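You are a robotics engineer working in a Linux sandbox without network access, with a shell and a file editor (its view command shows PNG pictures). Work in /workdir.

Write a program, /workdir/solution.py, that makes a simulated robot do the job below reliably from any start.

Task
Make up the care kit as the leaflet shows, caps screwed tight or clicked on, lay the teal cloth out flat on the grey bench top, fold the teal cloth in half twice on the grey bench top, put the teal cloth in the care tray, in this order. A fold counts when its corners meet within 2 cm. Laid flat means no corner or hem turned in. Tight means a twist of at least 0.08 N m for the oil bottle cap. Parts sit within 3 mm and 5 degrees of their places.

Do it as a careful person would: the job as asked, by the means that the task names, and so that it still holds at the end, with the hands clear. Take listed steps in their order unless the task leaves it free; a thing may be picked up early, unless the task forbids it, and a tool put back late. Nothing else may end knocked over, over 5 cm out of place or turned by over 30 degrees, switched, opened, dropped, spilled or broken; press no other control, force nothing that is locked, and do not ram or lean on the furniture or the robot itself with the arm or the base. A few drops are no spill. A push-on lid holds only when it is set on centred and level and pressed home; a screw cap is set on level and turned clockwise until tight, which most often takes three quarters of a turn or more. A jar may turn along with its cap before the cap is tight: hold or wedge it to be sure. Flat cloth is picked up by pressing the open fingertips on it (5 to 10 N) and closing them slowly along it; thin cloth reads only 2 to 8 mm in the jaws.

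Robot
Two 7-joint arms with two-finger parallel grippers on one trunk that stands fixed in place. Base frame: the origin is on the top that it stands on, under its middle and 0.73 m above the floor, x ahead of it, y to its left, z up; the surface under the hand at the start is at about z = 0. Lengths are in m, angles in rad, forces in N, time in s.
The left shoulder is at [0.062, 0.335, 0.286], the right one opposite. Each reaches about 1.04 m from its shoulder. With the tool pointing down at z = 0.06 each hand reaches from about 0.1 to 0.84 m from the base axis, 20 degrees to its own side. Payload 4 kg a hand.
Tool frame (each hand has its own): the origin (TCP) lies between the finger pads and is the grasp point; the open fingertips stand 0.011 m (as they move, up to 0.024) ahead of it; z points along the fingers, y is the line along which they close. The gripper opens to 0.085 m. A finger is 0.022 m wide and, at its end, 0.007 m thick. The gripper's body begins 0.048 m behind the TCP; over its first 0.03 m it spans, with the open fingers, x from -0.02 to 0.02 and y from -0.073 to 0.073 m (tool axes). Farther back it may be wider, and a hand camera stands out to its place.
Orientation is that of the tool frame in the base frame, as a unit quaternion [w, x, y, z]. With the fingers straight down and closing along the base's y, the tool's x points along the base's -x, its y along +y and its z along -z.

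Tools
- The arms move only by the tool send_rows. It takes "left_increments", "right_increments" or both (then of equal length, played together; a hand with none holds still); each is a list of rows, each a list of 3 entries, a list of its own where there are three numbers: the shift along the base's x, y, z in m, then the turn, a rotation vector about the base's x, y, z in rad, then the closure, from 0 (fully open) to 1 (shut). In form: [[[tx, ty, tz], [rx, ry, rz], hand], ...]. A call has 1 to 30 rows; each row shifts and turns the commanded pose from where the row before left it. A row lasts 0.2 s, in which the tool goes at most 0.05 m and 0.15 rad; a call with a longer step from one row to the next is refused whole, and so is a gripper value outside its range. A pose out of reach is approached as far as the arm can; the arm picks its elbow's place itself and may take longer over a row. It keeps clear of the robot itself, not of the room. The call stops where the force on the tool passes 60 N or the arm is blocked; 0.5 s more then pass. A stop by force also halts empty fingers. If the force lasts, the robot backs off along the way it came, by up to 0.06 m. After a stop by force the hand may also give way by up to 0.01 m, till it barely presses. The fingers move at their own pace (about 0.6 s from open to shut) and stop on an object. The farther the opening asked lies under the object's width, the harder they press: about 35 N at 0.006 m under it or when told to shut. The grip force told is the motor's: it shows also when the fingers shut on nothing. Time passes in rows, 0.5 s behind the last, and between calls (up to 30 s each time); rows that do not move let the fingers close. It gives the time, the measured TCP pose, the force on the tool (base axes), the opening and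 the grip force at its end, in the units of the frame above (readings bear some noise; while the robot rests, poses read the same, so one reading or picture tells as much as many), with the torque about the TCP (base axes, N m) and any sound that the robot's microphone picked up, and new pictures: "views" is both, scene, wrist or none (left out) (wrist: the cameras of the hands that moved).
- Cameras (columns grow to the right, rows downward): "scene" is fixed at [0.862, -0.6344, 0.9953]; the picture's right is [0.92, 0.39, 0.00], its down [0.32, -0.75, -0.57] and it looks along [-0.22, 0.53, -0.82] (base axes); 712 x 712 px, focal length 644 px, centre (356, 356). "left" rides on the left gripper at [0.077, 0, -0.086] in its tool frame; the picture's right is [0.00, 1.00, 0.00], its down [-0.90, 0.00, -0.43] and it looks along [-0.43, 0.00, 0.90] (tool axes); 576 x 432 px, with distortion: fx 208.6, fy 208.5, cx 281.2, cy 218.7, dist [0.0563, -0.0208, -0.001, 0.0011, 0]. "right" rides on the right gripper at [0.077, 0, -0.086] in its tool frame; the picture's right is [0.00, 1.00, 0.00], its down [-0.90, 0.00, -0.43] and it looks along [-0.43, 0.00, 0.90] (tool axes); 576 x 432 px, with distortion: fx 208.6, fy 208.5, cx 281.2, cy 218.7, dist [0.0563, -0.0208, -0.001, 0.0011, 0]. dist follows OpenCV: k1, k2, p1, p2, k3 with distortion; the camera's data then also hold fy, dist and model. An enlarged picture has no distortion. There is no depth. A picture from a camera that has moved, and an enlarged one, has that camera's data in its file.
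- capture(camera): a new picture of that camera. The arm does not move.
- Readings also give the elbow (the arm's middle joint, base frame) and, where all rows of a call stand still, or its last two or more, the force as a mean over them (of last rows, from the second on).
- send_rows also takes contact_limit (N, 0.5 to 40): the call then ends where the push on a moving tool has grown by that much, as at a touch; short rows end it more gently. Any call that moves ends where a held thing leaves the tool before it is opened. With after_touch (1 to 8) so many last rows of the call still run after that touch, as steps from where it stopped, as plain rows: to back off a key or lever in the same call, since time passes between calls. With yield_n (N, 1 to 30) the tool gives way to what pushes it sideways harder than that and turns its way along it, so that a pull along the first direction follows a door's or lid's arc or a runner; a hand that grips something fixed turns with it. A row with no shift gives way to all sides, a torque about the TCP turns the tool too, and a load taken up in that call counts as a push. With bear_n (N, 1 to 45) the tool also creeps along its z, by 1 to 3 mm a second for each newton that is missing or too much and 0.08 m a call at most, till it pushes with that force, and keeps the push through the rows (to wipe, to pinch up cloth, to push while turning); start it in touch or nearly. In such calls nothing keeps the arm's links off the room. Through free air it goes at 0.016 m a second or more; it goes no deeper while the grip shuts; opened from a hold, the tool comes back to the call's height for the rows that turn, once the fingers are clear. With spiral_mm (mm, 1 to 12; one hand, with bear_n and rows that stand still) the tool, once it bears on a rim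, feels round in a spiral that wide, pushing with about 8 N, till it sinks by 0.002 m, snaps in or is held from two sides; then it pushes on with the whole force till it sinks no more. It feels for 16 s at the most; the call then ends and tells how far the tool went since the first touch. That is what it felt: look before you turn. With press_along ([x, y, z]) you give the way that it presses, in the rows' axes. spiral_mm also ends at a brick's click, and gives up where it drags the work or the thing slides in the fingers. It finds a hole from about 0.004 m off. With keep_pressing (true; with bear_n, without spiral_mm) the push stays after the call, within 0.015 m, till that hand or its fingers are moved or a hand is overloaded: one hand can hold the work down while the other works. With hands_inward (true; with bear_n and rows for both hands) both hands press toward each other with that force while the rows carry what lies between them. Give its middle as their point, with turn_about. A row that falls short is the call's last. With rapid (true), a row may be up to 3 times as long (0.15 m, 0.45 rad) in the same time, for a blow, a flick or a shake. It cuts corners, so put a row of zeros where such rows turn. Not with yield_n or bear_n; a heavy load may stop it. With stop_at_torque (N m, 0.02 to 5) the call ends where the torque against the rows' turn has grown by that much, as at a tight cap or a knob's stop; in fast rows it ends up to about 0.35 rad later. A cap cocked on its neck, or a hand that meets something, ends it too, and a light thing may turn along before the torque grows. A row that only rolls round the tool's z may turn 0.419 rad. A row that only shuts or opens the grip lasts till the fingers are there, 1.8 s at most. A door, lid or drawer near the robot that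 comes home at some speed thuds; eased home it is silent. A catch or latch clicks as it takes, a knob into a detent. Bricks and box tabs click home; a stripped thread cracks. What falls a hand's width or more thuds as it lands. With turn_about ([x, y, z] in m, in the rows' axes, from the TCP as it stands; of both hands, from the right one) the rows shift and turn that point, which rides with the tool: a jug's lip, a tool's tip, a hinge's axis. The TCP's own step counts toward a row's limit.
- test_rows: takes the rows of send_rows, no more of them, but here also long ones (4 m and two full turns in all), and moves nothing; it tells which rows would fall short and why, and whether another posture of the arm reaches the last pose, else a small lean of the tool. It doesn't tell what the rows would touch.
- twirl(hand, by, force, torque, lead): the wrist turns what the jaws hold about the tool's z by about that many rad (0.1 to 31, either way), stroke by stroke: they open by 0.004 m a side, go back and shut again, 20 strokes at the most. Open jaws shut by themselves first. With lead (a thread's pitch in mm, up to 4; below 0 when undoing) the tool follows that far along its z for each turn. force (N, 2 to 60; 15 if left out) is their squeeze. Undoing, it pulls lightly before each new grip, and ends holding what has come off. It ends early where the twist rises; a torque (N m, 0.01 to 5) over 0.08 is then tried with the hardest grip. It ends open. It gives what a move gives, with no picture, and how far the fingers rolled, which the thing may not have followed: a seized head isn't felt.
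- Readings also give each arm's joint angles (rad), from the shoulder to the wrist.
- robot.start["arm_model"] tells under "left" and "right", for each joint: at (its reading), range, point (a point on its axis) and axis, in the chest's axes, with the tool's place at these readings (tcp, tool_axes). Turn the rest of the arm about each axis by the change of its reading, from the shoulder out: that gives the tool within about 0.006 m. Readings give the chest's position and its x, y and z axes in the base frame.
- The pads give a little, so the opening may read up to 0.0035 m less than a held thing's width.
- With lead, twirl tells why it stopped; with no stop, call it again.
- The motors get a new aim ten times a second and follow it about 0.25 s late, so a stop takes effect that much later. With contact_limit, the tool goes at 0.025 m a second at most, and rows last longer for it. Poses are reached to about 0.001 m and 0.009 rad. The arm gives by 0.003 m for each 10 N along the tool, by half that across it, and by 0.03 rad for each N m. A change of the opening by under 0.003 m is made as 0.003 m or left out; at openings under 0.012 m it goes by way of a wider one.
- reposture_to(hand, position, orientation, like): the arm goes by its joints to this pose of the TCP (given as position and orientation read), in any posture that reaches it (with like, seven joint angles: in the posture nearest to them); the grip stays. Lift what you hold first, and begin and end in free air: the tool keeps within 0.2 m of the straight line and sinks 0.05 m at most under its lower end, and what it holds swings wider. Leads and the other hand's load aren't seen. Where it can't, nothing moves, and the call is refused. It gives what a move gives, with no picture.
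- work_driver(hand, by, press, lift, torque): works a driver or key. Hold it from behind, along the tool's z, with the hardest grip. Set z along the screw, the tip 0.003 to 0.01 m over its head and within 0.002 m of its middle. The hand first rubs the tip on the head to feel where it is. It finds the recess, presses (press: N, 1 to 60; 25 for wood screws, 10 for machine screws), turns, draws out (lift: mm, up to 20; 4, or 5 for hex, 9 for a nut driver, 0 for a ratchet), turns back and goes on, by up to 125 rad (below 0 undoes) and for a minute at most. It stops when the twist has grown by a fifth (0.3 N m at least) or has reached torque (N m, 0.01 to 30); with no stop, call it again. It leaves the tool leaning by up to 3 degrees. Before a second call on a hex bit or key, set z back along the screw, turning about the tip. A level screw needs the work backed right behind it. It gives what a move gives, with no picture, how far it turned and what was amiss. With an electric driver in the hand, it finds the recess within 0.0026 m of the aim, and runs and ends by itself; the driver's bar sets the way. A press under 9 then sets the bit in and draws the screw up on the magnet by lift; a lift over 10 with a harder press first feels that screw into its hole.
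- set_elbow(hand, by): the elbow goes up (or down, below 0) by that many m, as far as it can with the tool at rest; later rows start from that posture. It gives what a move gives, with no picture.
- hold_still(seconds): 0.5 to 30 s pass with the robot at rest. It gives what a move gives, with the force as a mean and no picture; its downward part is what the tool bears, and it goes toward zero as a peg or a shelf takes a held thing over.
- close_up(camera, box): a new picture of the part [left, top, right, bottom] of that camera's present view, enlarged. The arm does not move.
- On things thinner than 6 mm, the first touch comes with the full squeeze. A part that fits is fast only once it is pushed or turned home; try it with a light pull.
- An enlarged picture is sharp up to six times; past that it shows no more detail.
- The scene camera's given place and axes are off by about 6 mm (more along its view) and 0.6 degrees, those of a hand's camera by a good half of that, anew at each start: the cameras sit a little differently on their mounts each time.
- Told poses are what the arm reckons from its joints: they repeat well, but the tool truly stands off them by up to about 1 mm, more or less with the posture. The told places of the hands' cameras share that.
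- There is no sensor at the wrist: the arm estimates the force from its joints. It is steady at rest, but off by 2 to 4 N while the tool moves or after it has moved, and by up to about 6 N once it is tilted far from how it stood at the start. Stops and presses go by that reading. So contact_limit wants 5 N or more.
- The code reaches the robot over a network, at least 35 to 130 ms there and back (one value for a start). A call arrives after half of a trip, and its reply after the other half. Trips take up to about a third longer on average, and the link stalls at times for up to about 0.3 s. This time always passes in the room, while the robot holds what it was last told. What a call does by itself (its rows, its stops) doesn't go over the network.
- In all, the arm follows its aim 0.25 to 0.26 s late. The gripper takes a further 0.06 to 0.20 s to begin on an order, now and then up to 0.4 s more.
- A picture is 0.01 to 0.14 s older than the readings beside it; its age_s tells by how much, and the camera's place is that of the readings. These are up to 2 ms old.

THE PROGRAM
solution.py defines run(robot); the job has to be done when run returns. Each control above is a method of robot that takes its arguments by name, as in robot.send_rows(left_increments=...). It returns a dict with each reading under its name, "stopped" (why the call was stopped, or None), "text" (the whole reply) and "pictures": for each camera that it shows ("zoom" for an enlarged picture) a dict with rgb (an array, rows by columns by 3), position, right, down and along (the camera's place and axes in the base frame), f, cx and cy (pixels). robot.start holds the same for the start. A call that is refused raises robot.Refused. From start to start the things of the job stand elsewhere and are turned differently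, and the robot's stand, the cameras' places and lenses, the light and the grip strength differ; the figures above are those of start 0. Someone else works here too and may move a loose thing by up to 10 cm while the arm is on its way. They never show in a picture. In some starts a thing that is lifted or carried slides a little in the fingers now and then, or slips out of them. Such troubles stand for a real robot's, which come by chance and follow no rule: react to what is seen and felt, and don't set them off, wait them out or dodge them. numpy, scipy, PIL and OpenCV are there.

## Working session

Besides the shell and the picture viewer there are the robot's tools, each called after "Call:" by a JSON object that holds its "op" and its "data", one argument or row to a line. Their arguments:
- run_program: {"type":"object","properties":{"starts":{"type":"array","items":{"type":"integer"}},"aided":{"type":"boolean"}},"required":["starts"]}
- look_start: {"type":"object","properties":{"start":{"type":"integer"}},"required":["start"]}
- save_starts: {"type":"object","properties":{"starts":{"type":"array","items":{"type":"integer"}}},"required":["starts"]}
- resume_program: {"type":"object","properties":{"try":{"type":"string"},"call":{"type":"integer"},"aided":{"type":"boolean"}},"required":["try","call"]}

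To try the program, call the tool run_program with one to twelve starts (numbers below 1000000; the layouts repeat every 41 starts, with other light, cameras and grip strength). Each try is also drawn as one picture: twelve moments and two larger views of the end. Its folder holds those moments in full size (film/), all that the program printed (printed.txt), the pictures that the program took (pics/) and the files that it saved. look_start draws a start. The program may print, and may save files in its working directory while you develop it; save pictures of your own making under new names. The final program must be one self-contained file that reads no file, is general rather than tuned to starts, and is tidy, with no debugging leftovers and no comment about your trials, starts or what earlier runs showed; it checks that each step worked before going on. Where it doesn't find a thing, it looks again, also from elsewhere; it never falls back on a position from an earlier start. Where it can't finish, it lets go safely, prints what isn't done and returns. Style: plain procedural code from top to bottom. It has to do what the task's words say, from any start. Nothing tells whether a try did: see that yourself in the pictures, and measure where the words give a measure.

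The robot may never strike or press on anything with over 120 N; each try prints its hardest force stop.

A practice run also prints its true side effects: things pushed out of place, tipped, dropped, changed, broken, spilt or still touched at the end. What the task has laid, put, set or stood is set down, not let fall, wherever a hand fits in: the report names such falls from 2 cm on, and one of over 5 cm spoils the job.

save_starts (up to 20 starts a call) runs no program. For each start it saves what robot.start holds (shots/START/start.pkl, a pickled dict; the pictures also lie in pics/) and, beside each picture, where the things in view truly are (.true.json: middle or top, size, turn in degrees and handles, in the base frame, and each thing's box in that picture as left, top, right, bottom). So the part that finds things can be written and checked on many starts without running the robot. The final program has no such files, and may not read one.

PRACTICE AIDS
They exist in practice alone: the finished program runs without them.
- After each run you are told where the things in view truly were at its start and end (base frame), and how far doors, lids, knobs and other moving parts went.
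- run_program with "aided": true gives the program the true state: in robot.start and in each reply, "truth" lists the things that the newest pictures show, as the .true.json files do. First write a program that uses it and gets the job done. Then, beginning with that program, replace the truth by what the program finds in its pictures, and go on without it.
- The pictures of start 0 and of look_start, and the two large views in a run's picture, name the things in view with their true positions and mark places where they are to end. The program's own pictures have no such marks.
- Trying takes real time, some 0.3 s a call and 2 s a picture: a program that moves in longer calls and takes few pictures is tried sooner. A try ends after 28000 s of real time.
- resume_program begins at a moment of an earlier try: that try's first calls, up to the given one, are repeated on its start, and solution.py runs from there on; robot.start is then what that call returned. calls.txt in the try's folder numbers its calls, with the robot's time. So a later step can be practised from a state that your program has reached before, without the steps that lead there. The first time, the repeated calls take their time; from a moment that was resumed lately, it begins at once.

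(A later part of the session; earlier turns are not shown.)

```bash
cd /workdir && grep -v "^WAY" runs/040_start151/log.txt | cut -c1-220 | head -120
```

```text
  mv t=3.2 w=4 (l 13 [0.4704, 0.5904, 0.3299] e [-0.2, -0.1, -0.1] gap 0.0853 0.1 F [0.3, 0.1, -0.5] q7 -2.414 el 0.666 ) (r 13 [0.4493, -0.2207, 0.3302] e [-0.7, -0.7, 0.2] gap 0.0853 0.2 F [-0.9, 0.4, 0.8] q7 1.412 el 
  mv t=5.3 w=7 (l 4 [0.5267, 0.4209, 0.3143] e [-0.3, 0.9, 0.3] gap 0.0853 0.1 F [0.7, 0.2, -1.8] q7 -2.801 el 0.67 )
  snap 1 left
  mv t=9.0 w=14 (l 11 [0.5303, 0.4922, 0.3137] e [0.3, -0.8, -0.3] gap 0.0853 0.0 F [0.4, -0.3, -1.7] q7 -1.203 el 0.663 )
  snap 2 left
  mv t=12.1 w=20 (l 11 [0.5434, 0.42, 0.3132] e [0.4, 0.0, -0.8] gap 0.0853 0.1 F [-0.3, 0.2, -2.2] q7 0.099 el 0.664 )
  snap 3 left
  mv t=15.0 w=27 (l 11 [0.53, 0.3375, 0.3137] e [0.0, 0.5, -0.3] gap 0.0853 0.1 F [1.6, 0.1, -2.1] q7 1.36 el 0.664 )
  snap 4 left
TRAY [0.5503, 0.3175, 0.0] 1.5337 0.9885 [0.0026, 0.0014, 0.002, -0.0016, -0.0026, 0.0006]
  mv t=17.1 w=31 (l 6 [0.4684, 0.4003, 0.1336] e [0.8, 0.1, -0.4] gap 0.0853 0.0 F [1.0, -1.4, -0.6] q7 0.733 el 0.656 )
  snap 5 left
  mv t=20.0 w=37 (l 11 [0.4677, 0.2347, 0.134] e [0.1, -0.1, -0.0] gap 0.0853 0.1 F [-0.9, 0.4, -0.4] q7 -0.988 el 0.661 )
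  snap 6 left
  mv t=22.8 w=43 (l 11 [0.6328, 0.2351, 0.1337] e [-0.3, 0.3, -0.3] gap 0.0853 0.1 F [-0.8, -0.4, -0.2] q7 -2.286 el 0.573 )
  snap 7 left
TRAY [0.5503, 0.3177, 0.0001] 1.5332 0.9887 [0.0017, 0.0008, 0.0022, -0.0029, -0.0007, 0.0012]
  mv t=24.7 w=47 (l 2 [0.6322, 0.2359, 0.2192] e [-0.6, 0.8, -0.8] gap 0.0853 0.0 F [0.7, -0.1, -0.8] q7 -2.314 el 0.596 )
  mv t=27.2 w=50 (l 6 [0.5272, 0.4204, 0.3133] e [0.2, 0.4, -0.7] gap 0.0853 0.0 F [0.3, -0.3, -1.3] q7 -2.691 el 0.662 )
  snap 8 left
  mv t=30.8 w=56 (l 11 [0.5299, 0.4933, 0.3139] e [-0.1, 0.3, -0.1] gap 0.0853 0.1 F [0.6, 0.0, -1.3] q7 -1.098 el 0.661 )
  snap 9 left
  mv t=33.6 w=63 (l 11 [0.5435, 0.4206, 0.3137] e [0.5, 0.6, -0.3] gap 0.0853 0.1 F [0.0, 1.2, -0.5] q7 0.195 el 0.666 )
  snap 10 left
  mv t=36.5 w=68 (l 11 [0.5304, 0.3379, 0.3144] e [0.4, 0.9, 0.4] gap 0.0853 0.0 F [-0.2, 0.8, -1.1] q7 1.475 el 0.672 )
  snap 11 left
TRAY [0.5503, 0.3175, 0.0001] 1.5341 0.987 None
MOUTH tin lid -0.5686
found tin lid 1.2991 [0.5808, 0.668, 0.0068] tilt 0.0 yaw 57 err [-0.2, -1.0, -0.2] 0 -134.0
MOUTH oil bottle cap -0.4224
found oil bottle cap 1.3209 [0.4314, 0.5686, 0.0155] tilt 33.3 yaw 61 err [-0.6, -0.4, 0.5] 35 -21.0
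MOUTH soap bottle cap -0.7415
found soap bottle cap 1.3948 [0.5076, 0.67, 0.0095] tilt 0.0 yaw 57 err [-0.4, 0.0, -0.5] 0 21.0
found oil bottle 1.2629 [0.5485, 0.4793, 0.0607] tilt 0.0 yaw -180 err [-0.5, -0.7, -0.3] 0 180.0
found tin 1.4959 [0.6299, 0.4973, 0.0282] tilt 0.0 yaw -129 err [-0.1, -0.7, 0.2] 0 -126.0
found soap bottle 0.8929 [0.6695, 0.5717, 0.0543] tilt 0.0 yaw -144 err [-0.5, -0.3, 0.3] 0 -144.0
SURVEY t=80 ()
PLAN tin 0.2728 0.0 0.0741 False [0.0001, 0.0001, -1.0] -152.915
  mv t=49.1 w=97 (l 22 [0.6299, 0.4993, 0.1338] e [0.1, 2.0, 0.5] gap 0.0743 0.1 F [-0.6, -0.6, -0.7] q7 -0.089 el 0.571 )
  snap 12 left
FOLLOW tin 1.5 [-0.5905, 0.3766, -0.0015] [0.0004, 0.0002, -0.0]
  mv t=50.1 w=100 (l 2 [0.6294, 0.4978, 0.0884] e [0.1, 0.1, 0.1] gap 0.0743 0.1 F [0.9, -0.9, 0.2] q7 -0.079 el 0.556 )
  snap 13 left
FOLLOW tin 1.4915 [-0.2145, -0.0165, -0.0168] [0.0018, -0.0019, -0.0]
  mv t=51.2 w=103 (l 2 [0.6292, 0.4979, 0.0489] e [0.2, 0.2, 0.3] gap 0.0743 0.0 F [0.9, 1.3, -1.8] q7 -0.072 el 0.539 )
  mv t=52.9 w=105 (l 1 [0.6289, 0.4977, 0.0487] e [-0.1, 0.0, 0.1] gap 0.0536 23.1 F [0.5, 0.9, -2.5] q7 -0.072 el 0.539 )
GRIP tin 0.0536 [0.5, 0.9, -2.5]
  mv t=60.3 w=120 (l 30 [0.4543, 0.3798, 0.0829] e [-1.2, 0.7, -0.2] gap 0.0536 22.5 F [1.2, 0.6, -1.5] q7 1.759 el 0.635 )
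  snap 14 left
INHAND tin 1.09 [-1.0589, -1.7491, 0.37] 1.0901 [-0.817, -1.5162, 0.2476] [0.2141, -0.31, 0.0008] False
  snap 15 left
TRAY [0.5506, 0.3175, 0.0] 1.5343 0.538 None
  mv t=61.4 w=127 (l 1 [0.4573, 0.3809, 0.0696] e [-0.7, 0.8, -0.2] gap 0.0536 22.2 F [0.7, -1.3, -0.4] q7 1.742 el 0.629 )
  mv t=62.2 w=129 (l 1 [0.4571, 0.3809, 0.0679] e [-0.4, 0.8, -0.0] gap 0.0536 22.3 F [0.2, -0.2, -0.9] q7 1.742 el 0.627 )
AIM [0.1612, -0.1914, 0.2408] [-0.2925, 0.1973, 0.0509]
  mv t=64.5 w=135 (l 1 [0.4575, 0.3807, 0.0467] e [0.0, 0.6, 3.2] gap 0.0536 23.0 F [-0.5, 0.0, 5.7] q7 1.712 el 0.616 )
DEPTH tin [0.5871, -0.2805, 0.4345]
DEPTH tin [0.5871, -0.2805, 0.4345]
  mv t=65.9 w=137 (l 1 [0.4575, 0.3804, 0.0468] e [0.0, -0.3, 0.1] gap 0.064 0.0 F [0.7, 0.0, -0.5] q7 1.712 el 0.616 )
  mv t=67.0 w=140 (l 3 [0.4574, 0.3812, 0.119] e [-0.3, 0.3, -2.8] gap 0.064 0.1 F [0.2, 0.0, -1.4] q7 1.789 el 0.649 )
  mv t=68.2 w=142 (l 3 [0.4571, 0.3811, 0.2203] e [-0.3, -0.1, 0.3] gap 0.064 0.1 F [1.1, 0.5, -1.6] q7 1.909 el 0.678 )
  mv t=69.5 w=144 (l 4 [0.5298, 0.3362, 0.3138] e [-0.2, -0.8, -0.2] gap 0.0848 0.1 F [-0.7, -0.4, -2.4] q7 1.405 el 0.669 )
  snap 16 left
  mv t=72.4 w=149 (l 11 [0.5435, 0.4193, 0.3132] e [0.5, -0.7, -0.8] gap 0.0848 0.1 F [0.0, -0.8, -1.3] q7 0.134 el 0.665 )
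  snap 17 left
  mv t=75.4 w=154 (l 11 [0.53, 0.4922, 0.314] e [0.0, -0.8, -0.0] gap 0.0848 0.0 F [0.0, -1.1, -2.2] q7 -1.154 el 0.663 )
  snap 18 left
  mv t=78.2 w=159 (l 11 [0.5261, 0.419, 0.3133] e [-0.9, -1.0, -0.7] gap 0.0848 0.1 F [0.5, 0.5, -1.2] q7 -2.766 el 0.668 )
  snap 19 left
TRAY [0.5504, 0.3174, 0.0001] 1.5338 0.9854 None
MOUTH tin lid -0.5683
found tin lid 1.2924 [0.5809, 0.668, 0.0068] tilt 0.0 yaw 57 err [-0.1, -1.0, -0.2] 0 -134.0
MOUTH oil bottle cap -0.3891
found oil bottle cap 1.3277 [0.4315, 0.5685, 0.0157] tilt 34.3 yaw 62 err [-0.5, -0.5, 0.7] 35 -21.0
MOUTH soap bottle cap -0.7263
found soap bottle cap 1.3824 [0.5077, 0.6699, 0.0095] tilt 0.0 yaw 57 err [-0.3, -0.1, -0.5] 0 21.0
found oil bottle 1.2695 [0.5486, 0.4792, 0.0607] tilt 0.0 yaw -0 err [-0.4, -0.8, -0.3] 0 180.0
found tin 1.4447 [0.4572, 0.3787, 0.0263] tilt 3.5 yaw 88 err [0.2, -0.3, 0.3] 0 91.0
found soap bottle 0.8683 [0.6694, 0.5717, 0.0544] tilt 0.0 yaw -144 err [-0.6, -0.3, 0.4] 0 -144.0
SURVEY t=164 ((tin [1.7, 0.0, 3.5]))
PLAN oil bottle 0.1907 0.0 0.0618 False [0.0002, 0.0003, -1.0] -90.1041
  mv t=86.6 w=174 (l 19 [0.549, 0.479, 0.198] e [0.5, -0.2, -0.3] gap 0.0619 0.0 F [0.5, -0.5, -1.6] q7 -1.196 el 0.64 )
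  snap 20 left
FOLLOW oil bottle 1.4209 [-0.4686, -0.0063, -0.032] [-0.018, 0.0019, 0.081]
  mv t=87.7 w=178 (l 2 [0.548, 0.4789, 0.1533] e [-0.1, -0.3, 0.0] gap 0.0619 0.0 F [-0.9, 1.0, -0.7] q7 -1.185 el 0.628 )
  snap 21 left
FOLLOW oil bottle 1.2699 [-0.0087, 0.146, -0.0815] [-0.0451, 0.0035, 0.3407]
  mv t=89.2 w=181 (l 4 [0.5486, 0.479, 0.0853] e [0.5, -0.4, -0.7] gap 0.0619 0.0 F [0.5, -0.4, -0.2] q7 -1.18 el 0.603 )
  mv t=90.8 w=184 (l 1 [0.5488, 0.4789, 0.0858] e [0.7, -0.5, -0.2] gap 0.042 22.5 F [1.4, 0.3, 0.4] q7 -1.187 el 0.603 )
GRIP oil bottle 0.042 [1.4, 0.3, 0.4]
  mv t=95.6 w=195 (l 20 [0.4507, 0.2566, 0.1202] e [0.3, -0.3, -0.1] gap 0.042 22.8 F [0.3, 1.2, -2.5] q7 -0.354 el 0.659 )
  snap 22 left
INHAND oil bottle 0.9092 [-0.3795, 0.0449, -0.4057] 0.9962 [-0.4338, -0.2502, -0.6673] [-0.2666, -0.2087, -0.0491] False
  snap 23 left
TRAY [0.5505, 0.3179, 0.0] 1.5346 0.9036 None
  mv t=96.8 w=200 (l 1 [0.4509, 0.257, 0.1078] e [0.2, -0.6, 0.1] gap 0.042 22.8 F [0.5, -0.7, 0.0] q7 -0.368 el 0.654 )
  mv t=97.5 w=202 (l 1 [0.4509, 0.2576, 0.1051] e [0.0, -0.3, -0.4] gap 0.042 22.9 F [0.6, -0.2, -1.4] q7 -0.365 el 0.654 )
AIM [0.1923, 0.1545, -0.4971] [-0.1159, -0.2158, -0.1614]
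  mv t=99.0 w=204 (l 1 [0.4514, 0.2576, 0.0839] e [0.5, -0.3, 2.8] gap 0.042 23.2 F [1.0, -0.9, 5.1] q7 -0.384 el 0.645 )
DEPTH oil bottle [0.5414, 0.4703, -0.2978]
DEPTH oil bottle [0.5414, 0.4703, -0.2978]
  mv t=100.4 w=207 (l 1 [0.4513, 0.2577, 0.0839] e [-0.1, 0.1, 0.0] gap 0.0525 0.0 F [1.5, -0.7, 1.1] q7 -0.382 el 0.645 )
  mv t=102.5 w=210 (l 3 [0.4507, 0.2573, 0.1555] e [-0.2, -0.4, -3.4] gap 0.0525 0.0 F [0.9, -0.3, -1.4] q7 -0.319 el 0.671 )
  mv t=103.6 w=212 (l 2 [0.4501, 0.2576, 0.2204] e [-0.6, 0.3, 0.4] gap 0.0525 0.1 F [0.3, -0.7, -2.3] q7 -0.271 el 0.685 )
  mv t=106.4 w=215 (l 11 [0.5301, 0.3368, 0.314] e [0.1, -0.2, -0.0] gap 0.0853 0.0 F [-0.6, -1.1, -1.7] q7 1.349 el 0.664 )
  snap 24 left
  mv t=109.3 w=219 (l 11 [0.5436, 0.4192, 0.3137] e [0.6, -0.8, -0.3] gap 0.0853 0.0 F [0.9, -0.6, -0.3] q7 0.091 el 0.664 )
  snap 25 left
  mv t=112.1 w=225 (l 11 [0.5302, 0.4917, 0.3139] e [0.2, -1.3, -0.1] gap 0.0853 0.2 F [0.7, -0.7, -1.6] q7 -1.208 el 0.664 )
  snap 26 left
  mv t=115.1 w=230 (l 11 [0.5265, 0.419, 0.3136] e [-0.5, -1.0, -0.4] gap 0.0853 0.0 F [0.1, 0.5, -1.0] q7 -2.81 el 0.671 )
  snap 27 left
TRAY [0.5501, 0.3176, 0.0001] 1.5341 0.9955 None
MOUTH tin lid -0.5809
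found tin lid 1.3397 [0.5807, 0.668, 0.0068] tilt 0.0 yaw 57 err [-0.3, -1.0, -0.2] 0 -134.0
MOUTH oil bottle cap -0.4126
found oil bottle cap 1.3732 [0.4312, 0.5687, 0.0152] tilt 33.1 yaw 62 err [-0.8, -0.3, 0.2] 35 -22.0
MOUTH soap bottle cap -0.7292
found soap bottle cap 1.4013 [0.5075, 0.67, 0.0095] tilt 0.0 yaw 57 err [-0.5, 0.0, -0.5] 0 21.0
found oil bottle 1.1482 [0.4515, 0.2575, 0.0594] tilt 0.6 yaw 88 err [-0.5, 0.5, 0.4] 0 88.0
```

```bash
cd /workdir && grep -E "^(PLAN|GRIP|SURVEY|DEPTH|INHAND|PRESS|TWIRL|found tin 0|found tin 1)|left the tool" runs/040_start148/log.txt | cut -c1-200 | sed 's/  mv t=/mv /' | head -170
```

```text
found tin 1.497 [0.643, 0.5177, 0.0287] tilt 0.0 yaw 93 err [-1.0, -0.3, 0.7] 0 90.0
SURVEY t=70 ()
PLAN tin 0.0607 0.0 0.0741 False [0.0, 0.0, -1.0] -214.3754
GRIP tin 0.0526 [-0.4, -0.7, 1.1]
mv 49.8 w=98 (l 15 [0.6113, 0.4815, 0.0863] e [156.2, 86.9, 2.4] gap 0.0 5.4 F [0.2, -2.0, 0.7] q7 0.841 el 0.57 OFF) stopped in row 4 (left hand): the held thing left the tool; the commanded pose
found tin 1.4823 [0.643, 0.515, 0.0281] tilt 0.0 yaw 92 err [-1.0, 0.0, 0.1] 0 87.0
SURVEY t=127 ()
PLAN tin 0.0147 0.0 0.0741 False [0.0, 0.0, -1.0] -13.3214
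GRIP tin 0.0526 [-1.4, -1.4, 0.6]
INHAND tin 1.0743 [0.3413, -1.5449, -0.0026] 1.0757 [0.2167, -1.4553, 0.0769] [0.1136, 0.0871, 0.0002] False
DEPTH tin [0.0442, -0.8293, 0.0256]
DEPTH tin [0.0442, -0.8293, 0.0256]
found tin 1.3137 [0.4574, 0.3939, 0.0275] tilt 4.3 yaw 91 err [1.4, -0.1, 1.5] 0 87.0
SURVEY t=196 ((tin [1.7, 0.7, 4.3]))
PLAN oil bottle 0.0953 0.0 0.0618 False [-0.0001, -0.0001, -1.0] -180.0788
GRIP oil bottle 0.0421 [0.3, -1.7, 1.2]
INHAND oil bottle 0.5553 [0.0606, -0.8255, -0.0602] 0.9635 [0.2018, -0.9553, -4.2605] [-0.1203, -0.1481, -0.0547] True
DEPTH oil bottle [-0.2568, 0.0071, -0.3302]
DEPTH oil bottle [-0.2568, 0.0071, -0.3302]
found tin 1.2958 [0.4568, 0.3942, 0.0273] tilt 4.4 yaw 91 err [0.8, 0.2, 1.3] 0 87.0
SURVEY t=265 ((oil bottle [0.7, 0.8, 0.7]))
PLAN soap bottle 0.0831 0.0 0.0559 False [0.0, -0.0, -1.0] -78.5146
GRIP soap bottle 0.0351 [-0.3, -0.9, 1.6]
INHAND soap bottle 0.6518 [-0.7537, -0.3052, -0.2286] 0.7116 [-0.5293, -0.2865, -0.2582] [0.0335, -0.2816, -0.0001] False
DEPTH soap bottle [0.3134, 0.7887, -0.2667]
DEPTH soap bottle [0.3134, 0.7887, -0.2667]
found tin 1.3404 [0.457, 0.3929, 0.0263] tilt 4.3 yaw 91 err [0.0, -1.1, 0.3] 0 87.0
SURVEY t=332 ((soap bottle [1.1, 0.3, 0.5]))
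PLAN oil bottle cap 0.2105 0.0 0.0486 False [-0.0038, -0.012, -0.9999] 87.292
GRIP oil bottle cap 0.0289 [0.1, -0.6, 1.6]
INHAND oil bottle cap 0.7157 [-0.3193, -0.2209, -0.3063] 1.0532 [-0.0843, 1.1561, -1.9409] [0.9931, -0.2781, -0.0038] False
DEPTH oil bottle cap [0.708, -0.7008, 7.6599]
DEPTH oil bottle cap [0.708, -0.7008, 7.6599]
TWIRL 11.502 None [0.4585, 0.2737, 0.1256]
TWIRL 0.733 the twist at the wrist rose to the torque asked for [0.4588, 0.2742, 0.1255]
found tin 1.3372 [0.4577, 0.3938, 0.0269] tilt 4.9 yaw 91 err [0.7, -0.2, 0.9] 0 87.0
SURVEY t=545 ((oil bottle cap [0.6, 0.3, 0.6]))
PLAN tin 1.848 12.0 0.0741 False [-0.0716, -0.1215, -0.99] 41.9218
GRIP tin 0.0538 [-1.5, -1.2, 1.0]
INHAND tin 0.5116 [1.2803, -0.4914, -0.0398] 1.167 [-1.5884, -1.5939, 1.8364] [-0.7289, 3.487, -0.0056] False
DEPTH tin [0.0321, 0.625, 13.9589]
DEPTH tin [2.1402, 3.2219, 8.2412]
INHAND tin 0.1399 [-1.8821, -1.0, 0.0161] 0.1872 [1.3323, -0.8982, -9.5383] [-1.4698, 3.4652, -0.0077] False
INHAND tin 0.1776 [-2.4646, -0.7916, -0.0111] 0.1697 [-1.2646, -0.0336, -3.1888] [0.1462, 1.5906, -0.0047] False
found tin 1.2697 [0.5904, 0.3346, 0.0268] tilt 0.0 yaw -167 err [-0.6, -0.4, 0.8] 0 85.0
SURVEY t=666 ((oil bottle cap [1.1, 0.9, 0.8]))
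PLAN tin 0.1803 0.0 0.0741 False [-0.0, 0.0001, -1.0] -198.8045
GRIP tin 0.053 [-1.5, 0.5, 1.9]
INHAND tin 0.983 [-0.1545, -1.8173, 0.199] 0.981 [-0.1072, -1.4368, 0.0441] [0.408, 0.0379, -0.0004] False
SURVEY t=727 ((oil bottle cap [0.8, 0.3, 2.4]))
INHAND tin 0.4064 [-0.2067, -2.099, -0.2015] 1.0465 [0.4308, 0.9941, -3.6475] [0.7233, -0.2346, 0.0003] True
SURVEY t=793 ((oil bottle cap [0.7, 0.6, 0.5]))
INHAND tin 0.2242 [-2.6092, -2.5757, -0.0889] 1.0038 [-0.0364, -0.7363, -6.412] [-0.9877, -0.7766, -0.0019] True
SURVEY t=873 ((oil bottle cap [1.1, 2.8, 1.9]))
found tin 1.4316 [0.5925, 0.335, 0.0259] tilt 0.0 yaw -128 err [-0.5, 0.0, -0.1] 0 -124.0
SURVEY t=927 ((oil bottle [0.0, 0.0, 0.0]))
PLAN tin 0.2337 0.0 0.0741 False [-0.0001, 0.0001, -1.0] 86.0296
GRIP tin 0.0534 [-1.2, -0.6, -0.1]
INHAND tin 1.0512 [-0.574, -1.8723, 0.4336] 1.0515 [-0.7383, -1.8004, 0.5879] [-0.036, 0.1452, -0.0003] False
DEPTH tin [0.2486, 0.057, 0.3888]
DEPTH tin [0.2486, 0.057, 0.3888]
found tin 1.3041 [0.4551, 0.3917, 0.027] tilt 4.7 yaw 92 err [1.1, -0.3, 1.0] 0 95.0
SURVEY t=1010 ((tin [1.9, 0.8, 4.6]))
PLAN tin 1.5446 12.0 0.0741 False [-0.0751, -0.1232, -0.9895] 42.4395
GRIP tin 0.0534 [-1.5, -1.0, 1.6]
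INHAND tin 0.5334 [0.5419, -1.1442, -0.0618] 1.1431 [-2.0573, -1.9857, 1.2961] [-0.5121, 3.3268, -0.0002] False
DEPTH tin [0.7512, -0.052, 14.3113]
DEPTH tin [4.942, 4.1534, 7.2207]
INHAND tin 0.2144 [-2.1555, -1.4879, -0.0238] 0.205 [-0.0886, -2.5612, -5.7652] [-3.8223, 3.7422, -0.0063] False
INHAND tin 0.2254 [-1.8619, -0.0106, 0.0088] 0.2492 [-2.8598, -2.0265, 1.0281] [-3.0838, 2.4832, -0.0027] False
found tin 1.3874 [0.5905, 0.3344, 0.0264] tilt 0.0 yaw -170 err [-0.5, -0.6, 0.4] 0 96.0
SURVEY t=1119 ((oil bottle [0.0, 0.0, 0.0]))
PLAN tin 0.1761 0.0 0.0741 False [-0.0, 0.0001, -1.0] -200.4571
GRIP tin 0.0538 [-1.5, -0.1, 0.6]
INHAND tin 0.9677 [-0.1179, -1.3923, 0.0431] 0.9671 [-0.0569, -0.9595, -0.1579] [0.4322, 0.0448, 0.0006] False
SURVEY t=1189 ((oil bottle [0.0, 0.0, 0.0]))
INHAND tin 1.1755 [-0.4022, -0.0975, -0.093] 1.1796 [-0.2982, 0.337, -0.3354] [0.3812, 0.0017, -0.0003] False
SURVEY t=1255 ((oil bottle [0.0, 0.0, 0.0]))
INHAND tin 0.2859 [-0.8458, -2.1383, -0.0915] 1.1515 [0.546, 0.2239, -4.7204] [0.1514, 0.041, 0.001] True
SURVEY t=1326 ((oil bottle [0.0, 0.0, 0.0]))
found tin 1.408 [0.5915, 0.3348, 0.0259] tilt 0.0 yaw -116 err [-0.5, -0.2, -0.1] 0 -101.0
SURVEY t=1377 ((oil bottle [0.0, 0.0, 0.0]))
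PLAN tin 0.2247 0.0 0.0741 False [-0.0001, 0.0, -1.0] -262.7391
GRIP tin 0.0534 [0.0, 1.2, 1.1]
INHAND tin 0.9065 [-0.0698, -1.9908, 0.4404] 0.9834 [-0.4769, -1.8909, 0.7167] [-0.1144, 0.4366, -0.0013] False
DEPTH tin [-0.4146, -0.1279, 0.6231]
DEPTH tin [-0.4146, -0.1279, 0.6231]
found tin 1.3803 [0.454, 0.3905, 0.0273] tilt 5.1 yaw 92 err [1.0, -0.5, 1.3] 0 106.0
SURVEY t=1449 ((tin [1.1, 0.7, 5.1]))
PLAN tin 1.6021 12.0 0.0741 False [-0.0579, -0.1267, -0.9903] 47.0581
GRIP tin 0.0534 [-0.6, -0.2, 1.6]
INHAND tin 0.4755 [0.8312, -0.5074, -0.0419] 1.1522 [-2.1776, -1.6041, 1.7204] [-0.5239, 3.9202, -0.0116] False
DEPTH tin [0.1552, 1.3975, 13.4782]
DEPTH tin [3.561, 3.413, 6.1415]
INHAND tin 0.2494 [-1.5707, -1.5659, -0.0049] 1.2632 [-8.0023, -4.9992, 3.1899] [-9.7167, 15.6353, 0.0458] True
DEPTH tin [0.3996, 1.1645, -0.5341]
DEPTH tin [0.3996, 1.1645, -0.5341]
found tin 1.2073 [0.4531, 0.3903, 0.026] tilt 4.9 yaw 92 err [1.1, -0.7, 0.0] 0 104.0
SURVEY t=1556 ((tin [1.9, -0.6, 4.9]))
PLAN tin 2.7552 12.0 0.0741 False [-0.0533, -0.1508, -0.9871] -131.3539
GRIP tin 0.053 [-0.3, 0.0, 1.0]
INHAND tin 0.5897 [1.2343, -0.1144, -0.0977] 1.2341 [-2.2388, -0.4106, 0.0546] [-0.0972, 3.6856, 0.0109] False
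DEPTH tin [0.3326, 0.5127, 15.967]
DEPTH tin [2.5636, 1.4487, 0.9892]
found tin 1.3652 [0.4531, 0.3913, 0.0267] tilt 4.5 yaw 92 err [0.1, -0.7, 0.7] 0 104.0
SURVEY t=1654 ((tin [2.7, 0.3, 4.4]))
PLAN soap bottle 0.0392 0.0 0.0559 False [-0.0, -0.0, -1.0] 88.4223
GRIP soap bottle 0.0359 [0.3, -0.8, 1.9]
INHAND soap bottle 0.3429 [-0.1815, -0.8068, -0.2487] 0.637 [0.4419, 1.7573, -2.1026] [0.1425, -0.3184, -0.0005] True
DEPTH soap bottle [0.3965, -0.6457, 0.1862]
DEPTH soap bottle [0.3965, -0.6457, 0.1862]
found tin 1.3145 [0.4531, 0.3912, 0.0251] tilt 4.7 yaw 92 err [0.1, -0.8, -0.9] 0 104.0
SURVEY t=1724 ((soap bottle [0.6, 0.2, 1.0]))
PLAN tin 2.4487 12.0 0.0741 False [-0.0848, -0.1165, -0.9896] -142.3258
GRIP tin 0.0538 [-2.7, 0.6, 2.5]
INHAND tin 0.6327 [0.103, -1.1842, -0.0714] 1.3083 [-3.0807, -1.268, 0.5796] [-0.0855, 3.6791, -0.0022] False
DEPTH tin [3.0967, 2.4407, 12.5582]
DEPTH tin [3.9725, 2.3089, 7.5566]
INHAND tin 0.1073 [-0.2877, 0.2457, 0.1539] 1.3087 [-10.3827, -5.3715, 2.9085] [-11.2658, 19.5788, 0.0424] True
DEPTH tin [0.8841, -0.3467, 17.3131]
DEPTH tin [-1.1847, -1.8293, 9.6508]
INHAND tin 0.0468 [-1.4796, 0.8536, 0.0119] 0.2155 [1.6767, 5.9946, -0.7714] [1.0228, -0.7262, 0.0015] False
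found tin 1.4043 [0.5939, 0.3434, 0.0263] tilt 0.0 yaw -166 err [-1.1, -0.6, 0.3] 0 146.0
SURVEY t=1927 ((soap bottle [1.4, -0.1, 1.1]))
PLAN tin 0.1831 0.0 0.0741 False [-0.0001, 0.0001, -1.0] -198.1114
GRIP tin 0.0534 [-1.3, -1.4, 0.6]
INHAND tin 1.0691 [-0.7803, -2.1107, 0.3594] 1.0694 [-0.6365, -1.82, 0.2354] [0.3082, -0.1233, 0.0002] False
SURVEY t=1998 ((soap bottle [0.9, 0.4, 1.6]))
INHAND tin 0.9993 [0.1792, -0.0933, -0.025] 0.9977 [0.3508, 0.303, -0.2608] [0.3523, -0.0924, 0.0002] False
SURVEY t=2075 ((soap bottle [1.0, 0.2, 1.5]))
INHAND tin 1.0312 [0.0743, -0.0404, -0.0364] 1.0323 [0.1398, 0.2361, -0.191] [0.2643, 0.014, -0.0007] False
SURVEY t=2136 ((soap bottle [0.7, 0.7, 1.4]))
found tin 1.3133 [0.592, 0.3333, 0.0259] tilt 0.0 yaw -116 err [-1.0, -0.7, -0.1] 0 -58.0
SURVEY t=2181 ((soap bottle [1.1, -0.3, 0.1]))
PLAN tin 0.2219 0.0 0.0741 False [-0.0, 0.0, -1.0] 84.8579
GRIP tin 0.0534 [-1.5, -0.2, 1.7]
INHAND tin 1.1477 [-0.4536, -2.6034, 0.2391] 1.1503 [-0.6436, -2.7633, 0.2364] [-0.2297, 0.304, -0.0026] False
DEPTH tin [0.0129, -0.298, 0.4419]
DEPTH tin [0.0129, -0.298, 0.4419]
found tin 1.3666 [0.4541, 0.3922, 0.0258] tilt 3.9 yaw 91 err [0.1, 0.2, -0.2] 0 147.0
SURVEY t=2256 ((tin [1.0, -0.6, 3.9]))
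TWIRL 0.052 the twist at the wrist rose to the torque asked for [0.4554, 0.2707, 0.1243]
found tin 1.2767 [0.4546, 0.3917, 0.0266] tilt 4.8 yaw 91 err [0.6, -0.3, 0.6] 0 147.0
SURVEY t=2311 ((oil bottle cap [0.6, 0.7, 1.6]))
PLAN tin 2.0235 12.0 0.0741 False [-0.0746, -0.1219, -0.9897] -138.238
GRIP tin 0.0534 [-1.6, 0.2, 1.7]
INHAND tin 0.7405 [1.1751, 0.4881, 0.0778] 1.354 [-1.5507, -0.8449, -1.0389] [-0.4428, 2.1984, 0.0085] False
DEPTH tin [0.2136, -0.1078, 2.0839]
DEPTH tin [0.2136, -0.1078, 2.0839]
found tin 1.3671 [0.4531, 0.3909, 0.026] tilt 3.3 yaw 91 err [0.1, -0.1, 0.0] 0 146.0
SURVEY t=2379 ((tin [0.8, 0.0, 3.2]))
PLAN soap bottle cap 0.3338 0.0 0.0459 False [0.0, -0.0, -1.0] -70.9037
GRIP soap bottle cap 0.0254 [-0.8, 0.3, 1.9]
INHAND soap bottle cap 1.1218 [-0.644, -0.2734, 0.1998] 1.1941 [-0.825, 0.1671, 1.0076] [-0.6666, 0.4568, 0.0067] False
DEPTH soap bottle cap [0.0934, -0.3459, 0.8365]
DEPTH soap bottle cap [0.0934, -0.3459, 0.8365]
found tin 1.3118 [0.4544, 0.3907, 0.0272] tilt 5.5 yaw 91 err [1.4, -0.3, 1.2] 0 146.0
SURVEY t=2449 ((soap bottle cap [0.6, 0.5, 0.7]))
PLAN tin 1.597 12.0 0.0741 False [-0.0653, -0.1177, -0.9909] 40.296
GRIP tin 0.0538 [-1.4, 1.0, 1.6]
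INHAND tin 0.4505 [1.9494, 0.0345, 0.0601] 1.0544 [-1.47, -0.7178, 0.8996] [-0.5651, 4.3327, -0.0018] True
DEPTH tin [-0.3871, -0.6628, -0.2806]
DEPTH tin [-0.3871, -0.6628, -0.2806]
found tin 1.1633 [0.4552, 0.391, 0.028] tilt 5.4 yaw 91 err [1.2, 0.0, 2.0] 0 148.0
SURVEY t=2511 ((tin [1.8, 1.9, 5.4]))
PLAN tin 1.0666 12.0 0.0741 False [-0.0725, -0.096, -0.9927] 41.3281
GRIP tin 0.0534 [-0.7, 0.0, 0.5]
INHAND tin 0.3891 [0.8072, -0.7781, -0.0525] 1.0818 [-2.1728, -2.549, 1.4755] [-1.8285, 3.7337, 0.0001] False
DEPTH tin [0.7462, -0.0705, 15.0124]
DEPTH tin [5.2736, 5.1021, 7.5317]
```

```bash
cd /workdir && grep -E "^(PLAN|GRIP|SURVEY|DEPTH|INHAND|PRESS|TWIRL|FOLLOW oil bottle cap|found oil bottle cap)|left the tool|Not" runs/040_start151/log.txt | cut -c1-200 | sed 's/  mv t=/mv /' | head -100; cat src/b_things.py
```

```text
found oil bottle cap 1.3209 [0.4314, 0.5686, 0.0155] tilt 33.3 yaw 61 err [-0.6, -0.4, 0.5] 35 -21.0
SURVEY t=80 ()
PLAN tin 0.2728 0.0 0.0741 False [0.0001, 0.0001, -1.0] -152.915
GRIP tin 0.0536 [0.5, 0.9, -2.5]
INHAND tin 1.09 [-1.0589, -1.7491, 0.37] 1.0901 [-0.817, -1.5162, 0.2476] [0.2141, -0.31, 0.0008] False
DEPTH tin [0.5871, -0.2805, 0.4345]
DEPTH tin [0.5871, -0.2805, 0.4345]
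found oil bottle cap 1.3277 [0.4315, 0.5685, 0.0157] tilt 34.3 yaw 62 err [-0.5, -0.5, 0.7] 35 -21.0
SURVEY t=164 ((tin [1.7, 0.0, 3.5]))
PLAN oil bottle 0.1907 0.0 0.0618 False [0.0002, 0.0003, -1.0] -90.1041
GRIP oil bottle 0.042 [1.4, 0.3, 0.4]
INHAND oil bottle 0.9092 [-0.3795, 0.0449, -0.4057] 0.9962 [-0.4338, -0.2502, -0.6673] [-0.2666, -0.2087, -0.0491] False
DEPTH oil bottle [0.5414, 0.4703, -0.2978]
DEPTH oil bottle [0.5414, 0.4703, -0.2978]
found oil bottle cap 1.3732 [0.4312, 0.5687, 0.0152] tilt 33.1 yaw 62 err [-0.8, -0.3, 0.2] 35 -22.0
SURVEY t=234 ((oil bottle [0.8, 0.6, 0.6]))
PLAN soap bottle 0.5849 12.0 0.0559 False [0.1047, 0.1796, -0.9781] -120.2132
GRIP soap bottle 0.0359 [-0.1, 0.2, -0.8]
INHAND soap bottle 0.7898 [0.0206, -1.0912, -0.1668] 0.798 [-0.2545, -1.1567, -0.4101] [-0.2006, 0.1822, 0.0005] False
DEPTH soap bottle [-0.0326, 0.9857, -0.1344]
DEPTH soap bottle [-0.0326, 0.9857, -0.1344]
found oil bottle cap 1.3841 [0.4313, 0.5686, 0.0157] tilt 34.1 yaw 62 err [-0.7, -0.4, 0.7] 35 -22.0
SURVEY t=309 ((soap bottle [0.9, 0.5, 0.6]))
PLAN oil bottle cap 1.1613 24.0 0.0486 False [0.1743, -0.009, -0.9847] -182.9482
FOLLOW oil bottle cap 1.3427 [-0.145, 0.6826, 0.0847] [-0.0926, -0.0005, -0.0625]
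FOLLOW oil bottle cap 1.3438 [-0.1709, -0.0794, 0.0424] [-0.0432, 0.0171, -0.0298]
GRIP oil bottle cap 0.0288 [-0.2, -0.8, -0.1]
mv 170.3 w=337 (l 21 [0.4309, 0.4896, 0.1216] e [-19.7, 239.0, -36.6] gap 0.0 16.4 F [-0.6, 1.2, 0.5] q7 0.143 el 0.655 OFF) stopped in row 7 (left hand): the held thing left the tool; the command
found oil bottle cap 0.928 [0.3794, 0.5281, 0.0079] tilt 166.5 yaw -0 err [-2.6, -0.9, -1.1] 180 -140.0
SURVEY t=361 ((soap bottle [0.7, 0.5, 0.1]))


# ---------------------------------------------------------------- the things and where they are

OIL, SOAP, TIN, OIL_CAP, SOAP_CAP, LID = NAMES = (
    "oil bottle", "soap bottle", "tin", "oil bottle cap", "soap bottle cap", "tin lid")
PIECES = {
    OIL: [rings((0, 0.1), (1.2, 2.8), (4, 4), (81, 4), (83.7, 2.8), (84.9, 0.1), square=16.9),
          rings((84.9, 17.7), (93.2, 10.7)), rings((93.2, 10.7), (105.2, 10.7))],
    SOAP: [rings((0, 17), (1, 18), (72.4, 18), (79.3, 16.1)), rings((79.3, 8), (88.4, 8), (92.4, 4.1))],
    TIN: [rings((0, 26.4), (0.7, 27.1), (26.3, 27.1), (27, 26.4)), rings((40.2, 24))],
    OIL_CAP: [rings((0, 14.35), (16.1, 14.35), (16.7, 13.8))],
    SOAP_CAP: [rings((0, 13), (18.1, 13), (18.8, 12.3))],
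    LID: [rings((0, 27.2), (12.8, 27.2), (13.4, 26.7))]}
HEIGHT = {name: pieces[-1][:, 2].max() for name, pieces in PIECES.items()}
RADIUS = {name: pieces[0][:, 0].max() for name, pieces in PIECES.items()}
POCKET = {OIL: vec(-0.06416, 0.09705, 0.006), SOAP: vec(-0.00506, 0.09705, 0.006), TIN: vec(0.05798, 0.09705, 0.006)}
CLOSES = {OIL_CAP: OIL, SOAP_CAP: SOAP, LID: TIN}
LABEL = {OIL: (0.04, 0.55, -1, 0.25), SOAP: (0.063, 1.3, -1, -0.22), TIN: (0.018, 1.17, 1, 0.6)}
SUNK = {OIL_CAP: 0.013, SOAP_CAP: 0.013, LID: 0.0105}
RIM = 0.0244
GOODS = vec(0.55, 0.42, 0)


def tray_lines():
    """Points on the tray's upper edges: place, direction, the way that the face under it looks, that face's height."""
    lines = []
    straight = [((-97, -135), (97, -135), 30, 30), ((91, -129.4), (-91, -129.4), 30, 24),
                ((97, 135), (-97, 135), 24.4, 24), ((-91, 59.2), (91, 59.2), 24.4, 18),
                ((98.9, -133), (98.9, 56), 30, 30), ((93.3, 56), (93.3, -127), 30, 24),
                ((-98.9, 56), (-98.9, -133), 30, 30), ((-93.3, -127), (-93.3, 56), 30, 24),
                ((98.9, 63), (98.9, 133), 24.4, 24), ((-98.9, 133), (-98.9, 63), 24.4, 24)]
    for name, radius, count in ((OIL, 30.68, 4), (SOAP, 18.7, 40), (TIN, 27.7, 60)):
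        corners = [1000 * POCKET[name] + radius * heading(-(k + 0.5) * 2 * np.pi / count) for k in range(count + 1)]
        straight += [(a, b, 24.4, 18) for a, b in zip(corners, corners[1:])]
    for a, b, z, depth in straight:
        a, b = at(a, z) / 1000, at(b, z) / 1000
        n = round(norm(b - a) / 0.003)
        lines += [np.r_[a + (b - a) * (k + 0.5) / n, unit(b - a), np.cross(unit(b - a), EZ), depth / 1000] for k in range(n)]
    return np.array(lines)


def block(xs, ys, zs):
    return np.array([(x, y, z) for x in xs for y in ys for z in zs]) / 1000


TRAY_LINES = tray_lines()
TRAY_PIECES = [block((-99, 99), (-135, 59), (0, 30)), block((-99, 99), (59, 135), (0, 24.4))]


def unhidden(points, v, things):
    """Which points lie clear of these things' outlines in the picture."""
    keep, uv = np.ones(len(points), bool), project(v, points)
    for name, (c, R) in things.items():
        if (c - v["p"]) @ v["R"][:, 2] > 0.02:
            keep &= ~covered(uv, hull_in(v, c + np.vstack(PIECES[name]) @ R.T), 3)
    return keep


def tray_edges(c, R, v):
    P = c + TRAY_LINES[:, :3] @ R.T
    uv = project(v, P)
    way = project(v, P + 0.001 * TRAY_LINES[:, 3:6] @ R.T) - uv
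    normals = way[:, ::-1] * (1, -1) / (np.linalg.norm(way, axis=1)[:, None] + 1e-9)
    face_shows = ((v["p"] - P) * (TRAY_LINES[:, 6:9] @ R.T)).sum(1) > 0
    face_width = abs(((project(v, P - TRAY_LINES[:, 9:] * EZ) - uv) * normals).sum(1))
    keep = (~face_shows | (face_width > 5)) & unhidden(P, v, S["things"])
    return TRAY_LINES[keep, :3], normals[keep]


def edges_of(name, above=-1.0):
    """A part's outline, less what lies under the height above or behind a nearer part.

    Of the tin it is that of the wax, and of the lid, once it is up by the wax, that of its top.
    """
    def edges(c, R, v):
        pieces = [rings((13.2, 26.9))] if name == LID and c[2] > 0.028 else PIECES[name][name == TIN:]
        P, normals = silhouette(pieces, c, R, v)
        world = c + P @ R.T
        far = norm(middle_of(name, c, R) - v["p"])
        nearer = {n: pose for n, pose in S["things"].items() if n != name and norm(middle_of(n, *pose) - v["p"]) < far}
        keep = (world[:, 2] > above) & unhidden(world, v, nearer)
        return P[keep], normals[keep]
    return edges


def middle_of(name, c, R):
    return c + R[:, 2] * HEIGHT[name] / 2


def set_white(views):
    """Takes the commonest colour on the bench as this camera's grey."""
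    plans = [plan_view(v, vec(0.55, v["p"][1], 0), 0.17, pitch=0.004, image=smooth(v) + 2) for v in views]
    colours = np.vstack([flat[seen] for flat, seen in plans])
    warmth = np.log(colours[:, 0] / colours[:, 2])
    counts, bounds = np.histogram(warmth, 200, (-1, 1))
    common = bounds[np.argmax(ndimage.gaussian_filter1d(counts * 1.0, 1.5))] + 0.005
    S[views[0]["camera"]]["white"] = np.median(colours[abs(warmth - common) < 0.04], 0)


def tinted(v, name):
    """Where the picture shows the colour of a thing."""
    if "tints" not in v:
        r, light, b = np.moveaxis(np.log((smooth(v) + 2) / S[v["camera"]]["white"]), -1, 0)
        red, blue = r - light, b - light
        around = cv2.medianBlur(np.ascontiguousarray(v["rgb"][..., 1]), int(0.1 * min(v["f"], 1200)) * 2 + 1)
        amber = red > np.minimum(0.11 - 0.55 * np.minimum(blue, 0), 0.44)
        yellow = (blue < -0.1 - 1.7 * red) & (blue < -0.35) & (red > 0.03) & (red < 0.32)
        gold = yellow & (blue < -0.9 + 0.5 * np.maximum(light - 0.4, 0))
        v["tints"] = {
            OIL: amber, TIN: yellow & ~gold & (light > 0), LID: yellow,
            SOAP: (abs(red) < 0.06) & (abs(blue + 0.02) < 0.07) & (smooth(v)[..., 1] > 1.17 * around) & (light > 0.12),
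            OIL_CAP: (red < -0.17) & (blue < -0.13) & (blue < 0.35 * red), SOAP_CAP: (blue > 0.3) & (red < -0.15),
            "tray": (red > 0.1) & (blue < -0.15) & ~amber & ~yellow,
            "board": (red < -0.09) & (red > -0.27) & (blue > 0.08) & (blue < 0.26),
            "cloth": (red < -0.24) & (abs(blue) < 0.26) & (blue > 0.35 * red) & (blue < -0.4 * red) & (light > -2.3)}
    return v["tints"][name].astype(np.float32)


def rectangle(views, name, z):
    """The middle of the largest patch of a colour at the height z, and the heading of its long sides."""
    plans = [plan_view(v, vec(0.55, 0.35, 0), 0.42, z, 0.002, tinted(v, name)) for v in views]
    share = sum(flat for flat, _ in plans) / np.maximum(sum(seen * 1.0 for _, seen in plans), 1)
    mask = cv2.morphologyEx((share > 0.55).astype(np.uint8), cv2.MORPH_OPEN, np.ones((3, 3), np.uint8))
    mask[:100], mask[310:] = 0, 0
    mask = cv2.morphologyEx(mask, cv2.MORPH_CLOSE, np.ones((9, 9), np.uint8))
    contours, _ = cv2.findContours(mask, cv2.RETR_EXTERNAL, cv2.CHAIN_APPROX_NONE)
    if not contours:
        return None
    middle, (a, b), angle = cv2.minAreaRect(np.ascontiguousarray(max(contours, key=cv2.contourArea)[..., ::-1]))
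    return vec(0.131, -0.069, 0) + 0.002 * at(middle, 0), np.radians(angle + 90 * (b > a))


def fit_tray(c, R, views, mount=None):
    return fit(tray_edges, c, R, views, (0.004, 0.003, 0.002, 0.002, 0.001, 0.0005), (0.02, 0.02, 0.001, 1e-4, 1e-4, 0.1), mount=mount)


def keep_tray(c, R, seen, mount, camera="left"):
    """Takes a fit of the tray as its place if enough of its edges were seen."""
    trace("TRAY", c, bearing(R[:, 0]), seen, mount)
    if seen > 0.5:
        S["tray"] = c, rot(EZ * bearing(R[:, 0]))
        S["things"].update({name: seat_of(name) for name in S["placed"]})
        if mount is not None:
            S[camera]["mount"] = mount
    return seen > 0.5


def find_tray(views, mount=None):
    """Fits the tray's outline to its colour, then its edges; with mount, the camera's place on the hand too."""
    rough = rectangle(views, "tray", 0.025)
    if rough is None:
        return False
    tries = []
    for k in range(4):
        c, R, _, moved = fit(lambda c, R, v: silhouette(TRAY_PIECES, c, R, v), rough[0], rot(EZ * (rough[1] + k * np.pi / 2)), views,
                             (0.02, 0.012, 0.006, 0.004), (0.02, 0.02, 0.001, 1e-4, 1e-4, 0.1), lambda v: 30 * tinted(v, "tray"), mount)
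        tries.append(fit_tray(at(c, 0), R, views, moved))
    return keep_tray(*max(tries, key=lambda t: t[2]))


def seat_of(name):
    """The pose of a part in its place."""
    c, R = S["tray"]
    base = CLOSES.get(name, name)
    return c + R @ POCKET[base] + EZ * (HEIGHT[base] - SUNK[name] if name in CLOSES else 0), R


def likely_places(views, name, count):
    """The places where the views agree best on a patch of the part's colour."""
    middle = min(0.38, np.mean([v["p"][1] for v in views]))
    points = np.stack(np.meshgrid(np.arange(0.345, 0.765, 0.005), np.arange(-0.38, 0.38, 0.005) + middle,
                                  np.arange(0.01, 0.125, 0.008), indexing="ij"), -1).reshape(-1, 3)
    votes, voters = np.zeros(len(points)), np.zeros(len(points))
    for v in views:
        mask = tinted(v, name)
        for other, (c, R) in S["things"].items():
            if other != name:
                cv2.fillConvexPoly(mask, hull_in(v, c + np.vstack(PIECES[other]) @ R.T)[1].round().astype(np.int32), 0)
        size = 0.5 * RADIUS[name] * v["f"] / (v["p"][2] - 0.03)
        uv = project(v, points)
        inside = in_picture(v, uv) & ((points - v["p"]) @ v["R"][:, 2] > 0.05)
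        column, row = uv[inside].round().astype(int).T
        votes[inside] += np.sqrt(np.maximum(cv2.GaussianBlur(mask, (0, 0), size), 0))[row, column]
        voters += inside
    votes, places = votes / np.maximum(voters, len(views) - 0.5), []
    while len(places) < count and votes.max() > 0.3:
        places.append(points[votes.argmax()])
        votes[np.linalg.norm((points - places[-1]) * (1, 1, 0.4), axis=1) < 0.035] = 0
    return places


def yellowness(v):
    return 60 * (smooth(v) / S[v["camera"]]["white"]) @ vec(1, 0, -1).astype(np.float32)


def colour_fit(name, c, R, views):
    """How much more of the part's colour lies just inside its outline than just outside."""
    gains = []
    for v in views:
        P, normals = edges_of(name)(c, R, v)
        uv = project(v, c + P @ R.T)
        keep = in_picture(v, uv)
        if keep.sum() > 5:
            across = np.array([-0.002, 0.002])[:, None] * v["f"] / norm(c - v["p"])
            gains.append(sample(tinted(v, name), uv[keep, None] + across * normals[keep, None]) @ (1, -1))
    return float(np.concatenate(gains).mean()) if gains else 0.0


def fit_part(name, c, R, views, reaches, loose=(0.01, 0.01, 0.01, 0.3, 0.3, 0.4), above=-1.0):
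    """Gives the fitted pose and its merit: over 1 for a clear fit, under 0.6 for a false one."""
    loose = [*loose[:5], loose[5] if name == OIL else 1e-4]
    c, R, seen, _ = fit(edges_of(name, above), c, R, views, reaches, loose, yellowness if name == TIN else smooth)
    return c, R, seen + 0.5 * colour_fit(name, c, R, views)


def in_compartment(p):
    q = (p - S["tray"][0]) @ S["tray"][1]
    return abs(q[0]) < 0.093 and -0.129 < q[1] < 0.059


def settled(name, c, R, views):
    """A part that stands all but upright on the bench, the board or the tray's floor stands just so."""
    floor = S["tray"][0][2] + (0.006 if in_compartment(c) else 0.008 * (c[2] > 0.004))
    if R[2, 2] < np.cos(0.085) or abs(c[2] - floor) > 0.002:
        return c, R
    c = at(middle_of(name, c, R), floor)
    return fit_part(name, c, frame(EZ, R[:, 1]), views, (0.002, 0.001, 0.001), (0.01, 0.01, 1e-4, 1e-3, 1e-3, 0.4))[:2]


def colours_on(name, points, normals, v):
    """The logarithms of the colours at points of a part's surface, and how squarely each is seen."""
    facing = ((v["p"] - points) * normals).sum(1) / np.linalg.norm(v["p"] - points, axis=1)
    uv = project(v, points)
    others = {n: pose for n, pose in S["things"].items() if n != name and norm(middle_of(n, *pose) - v["p"]) < norm(points[0] - v["p"])}
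    colours = np.log((sample(smooth(v), uv[None])[0] + 2) / S[v["camera"]]["white"])
    return colours, np.maximum(facing - 0.05, 0) * in_picture(v, uv) * unhidden(points, v, others)


def right_way_round(name, c, R, views):
    """Turns a part's own frame so that a label faces along its -y and a cap's dark, open end along its -z."""
    turns = np.arange(120) * np.pi / 60
    around = np.array([heading(a) for a in turns])
    if name in CLOSES:
        evidence = 0.0
        for v in views:
            for end in (1, -1):
                face = middle_of(name, c, R) + end * R[:, 2] * HEIGHT[name] / 2
                ring, weight = colours_on(name, face + 0.85 * RADIUS[name] * around @ R.T, end * R[:, 2], v)
                core, _ = colours_on(name, face + 0.3 * RADIUS[name] * around @ R.T, end * R[:, 2], v)
                evidence += end * weight.mean() * (np.median(ring.max(1)) - np.median(core.max(1)) - 0.2)
        trace("MOUTH", name, evidence)
        return (c + R[:, 2] * HEIGHT[name], R * (1, -1, -1)) if evidence > 0.02 else (c, R)
    height, half, sign, warmth = LABEL[name]
    normals = around.round() * (abs(around) > 0.71) if name == OIL else around
    surface = RADIUS[name] * around / (abs(around).max(1)[:, None] if name == OIL else 1) + height * EZ
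    votes = np.zeros(len(turns))
    for v in views:
        rounds = [colours_on(name, c + (surface + z * EZ) @ R.T, normals @ R.T, v) for z in np.arange(-3, 4) * 0.002]
        votes += rounds[3][1] * np.clip(np.max([sign * (colours @ (1, 0, -1) - warmth) for colours, _ in rounds], 0) / 0.12, -1, 1)
    choices = turns[::30] if name == OIL else turns
    apart = abs(wrap(turns - choices[:, None]))
    label = choices[np.argmax(((apart < half) | (name == OIL) & (apart > np.pi - half)) @ votes)]
    return c, R @ rot(EZ * (label + np.pi / 2))


def search_for(name, views):
    """Tries the part standing, leaning and lying at the places of its colour; gives the best fit."""
    tilts = (0.8, np.pi / 2) if name in (OIL, SOAP) else (np.pi / 2,)
    stances = [rot(EZ * yaw) for yaw in (0, 0.5, 1)] + [rot(EZ * a) @ rot(EY * tilt) for tilt in tilts for a in np.arange(12) * np.pi / 6]
    shows = HEIGHT[name] * {OIL: 0.5, SOAP: 0.6, TIN: 1.0}.get(name, 0.7)
    best = (None, None, 0.0)
    for place in likely_places(views, name, 3):
        tries = []
        for R in stances:
            c = place - shows * R[:, 2]
            c = c - EZ * ((c + PIECES[name][0] @ R.T)[:, 2].min() - 0.004) * (place[2] < shows + 0.04)
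            if name != SOAP:
                c, R, _, _ = fit(edges_of(name), c, R, views, (0.016, 0.01, 0.006),
                                 [0.015] * 3 + [0.05, 0.05, 0.4 if name == OIL else 1e-4], lambda v: 30 * tinted(v, name))
            tries.append(fit_part(name, c, R, views, (0.012, 0.008, 0.005, 0.003) if name == SOAP else (0.003,)))
        for c, R, _ in sorted(tries, key=lambda t: -t[2])[:4]:
            for shift in (0, -0.012, 0.012, -0.024, 0.024) if name in (OIL, SOAP) else (0,):
                found = fit_part(name, c + shift * R[:, 2], R, views, (0.006, 0.004, 0.003, 0.002, 0.001))
                best = max(best, found, key=lambda t: t[2])
        if best[2] > 0.95:
            break
    return best


def find_part(name, views):
    """Looks for a part where it was last, and else all over the pictures."""
    best = (None, None, 0.0)
    if name in S["things"]:
        c, R = S["things"].pop(name)
        best = fit_part(name, c, R, views, (0.004, 0.003, 0.002, 0.001), above=(RIM + 0.002) * (name in S["placed"]))
    if best[2] < 0.95:
        best = max(best, search_for(name, views), key=lambda t: t[2])
    if best[2] > 0.6:
        c, R = best[:2]
        if name not in S["placed"]:
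            c, R = right_way_round(name, *fit_part(name, c, R, views, (0.002, 0.001, 0.001))[:2], views)
            c, R = settled(name, c, R, views)
        S["things"][name] = c, R
    trace("found", name, best[2])
```

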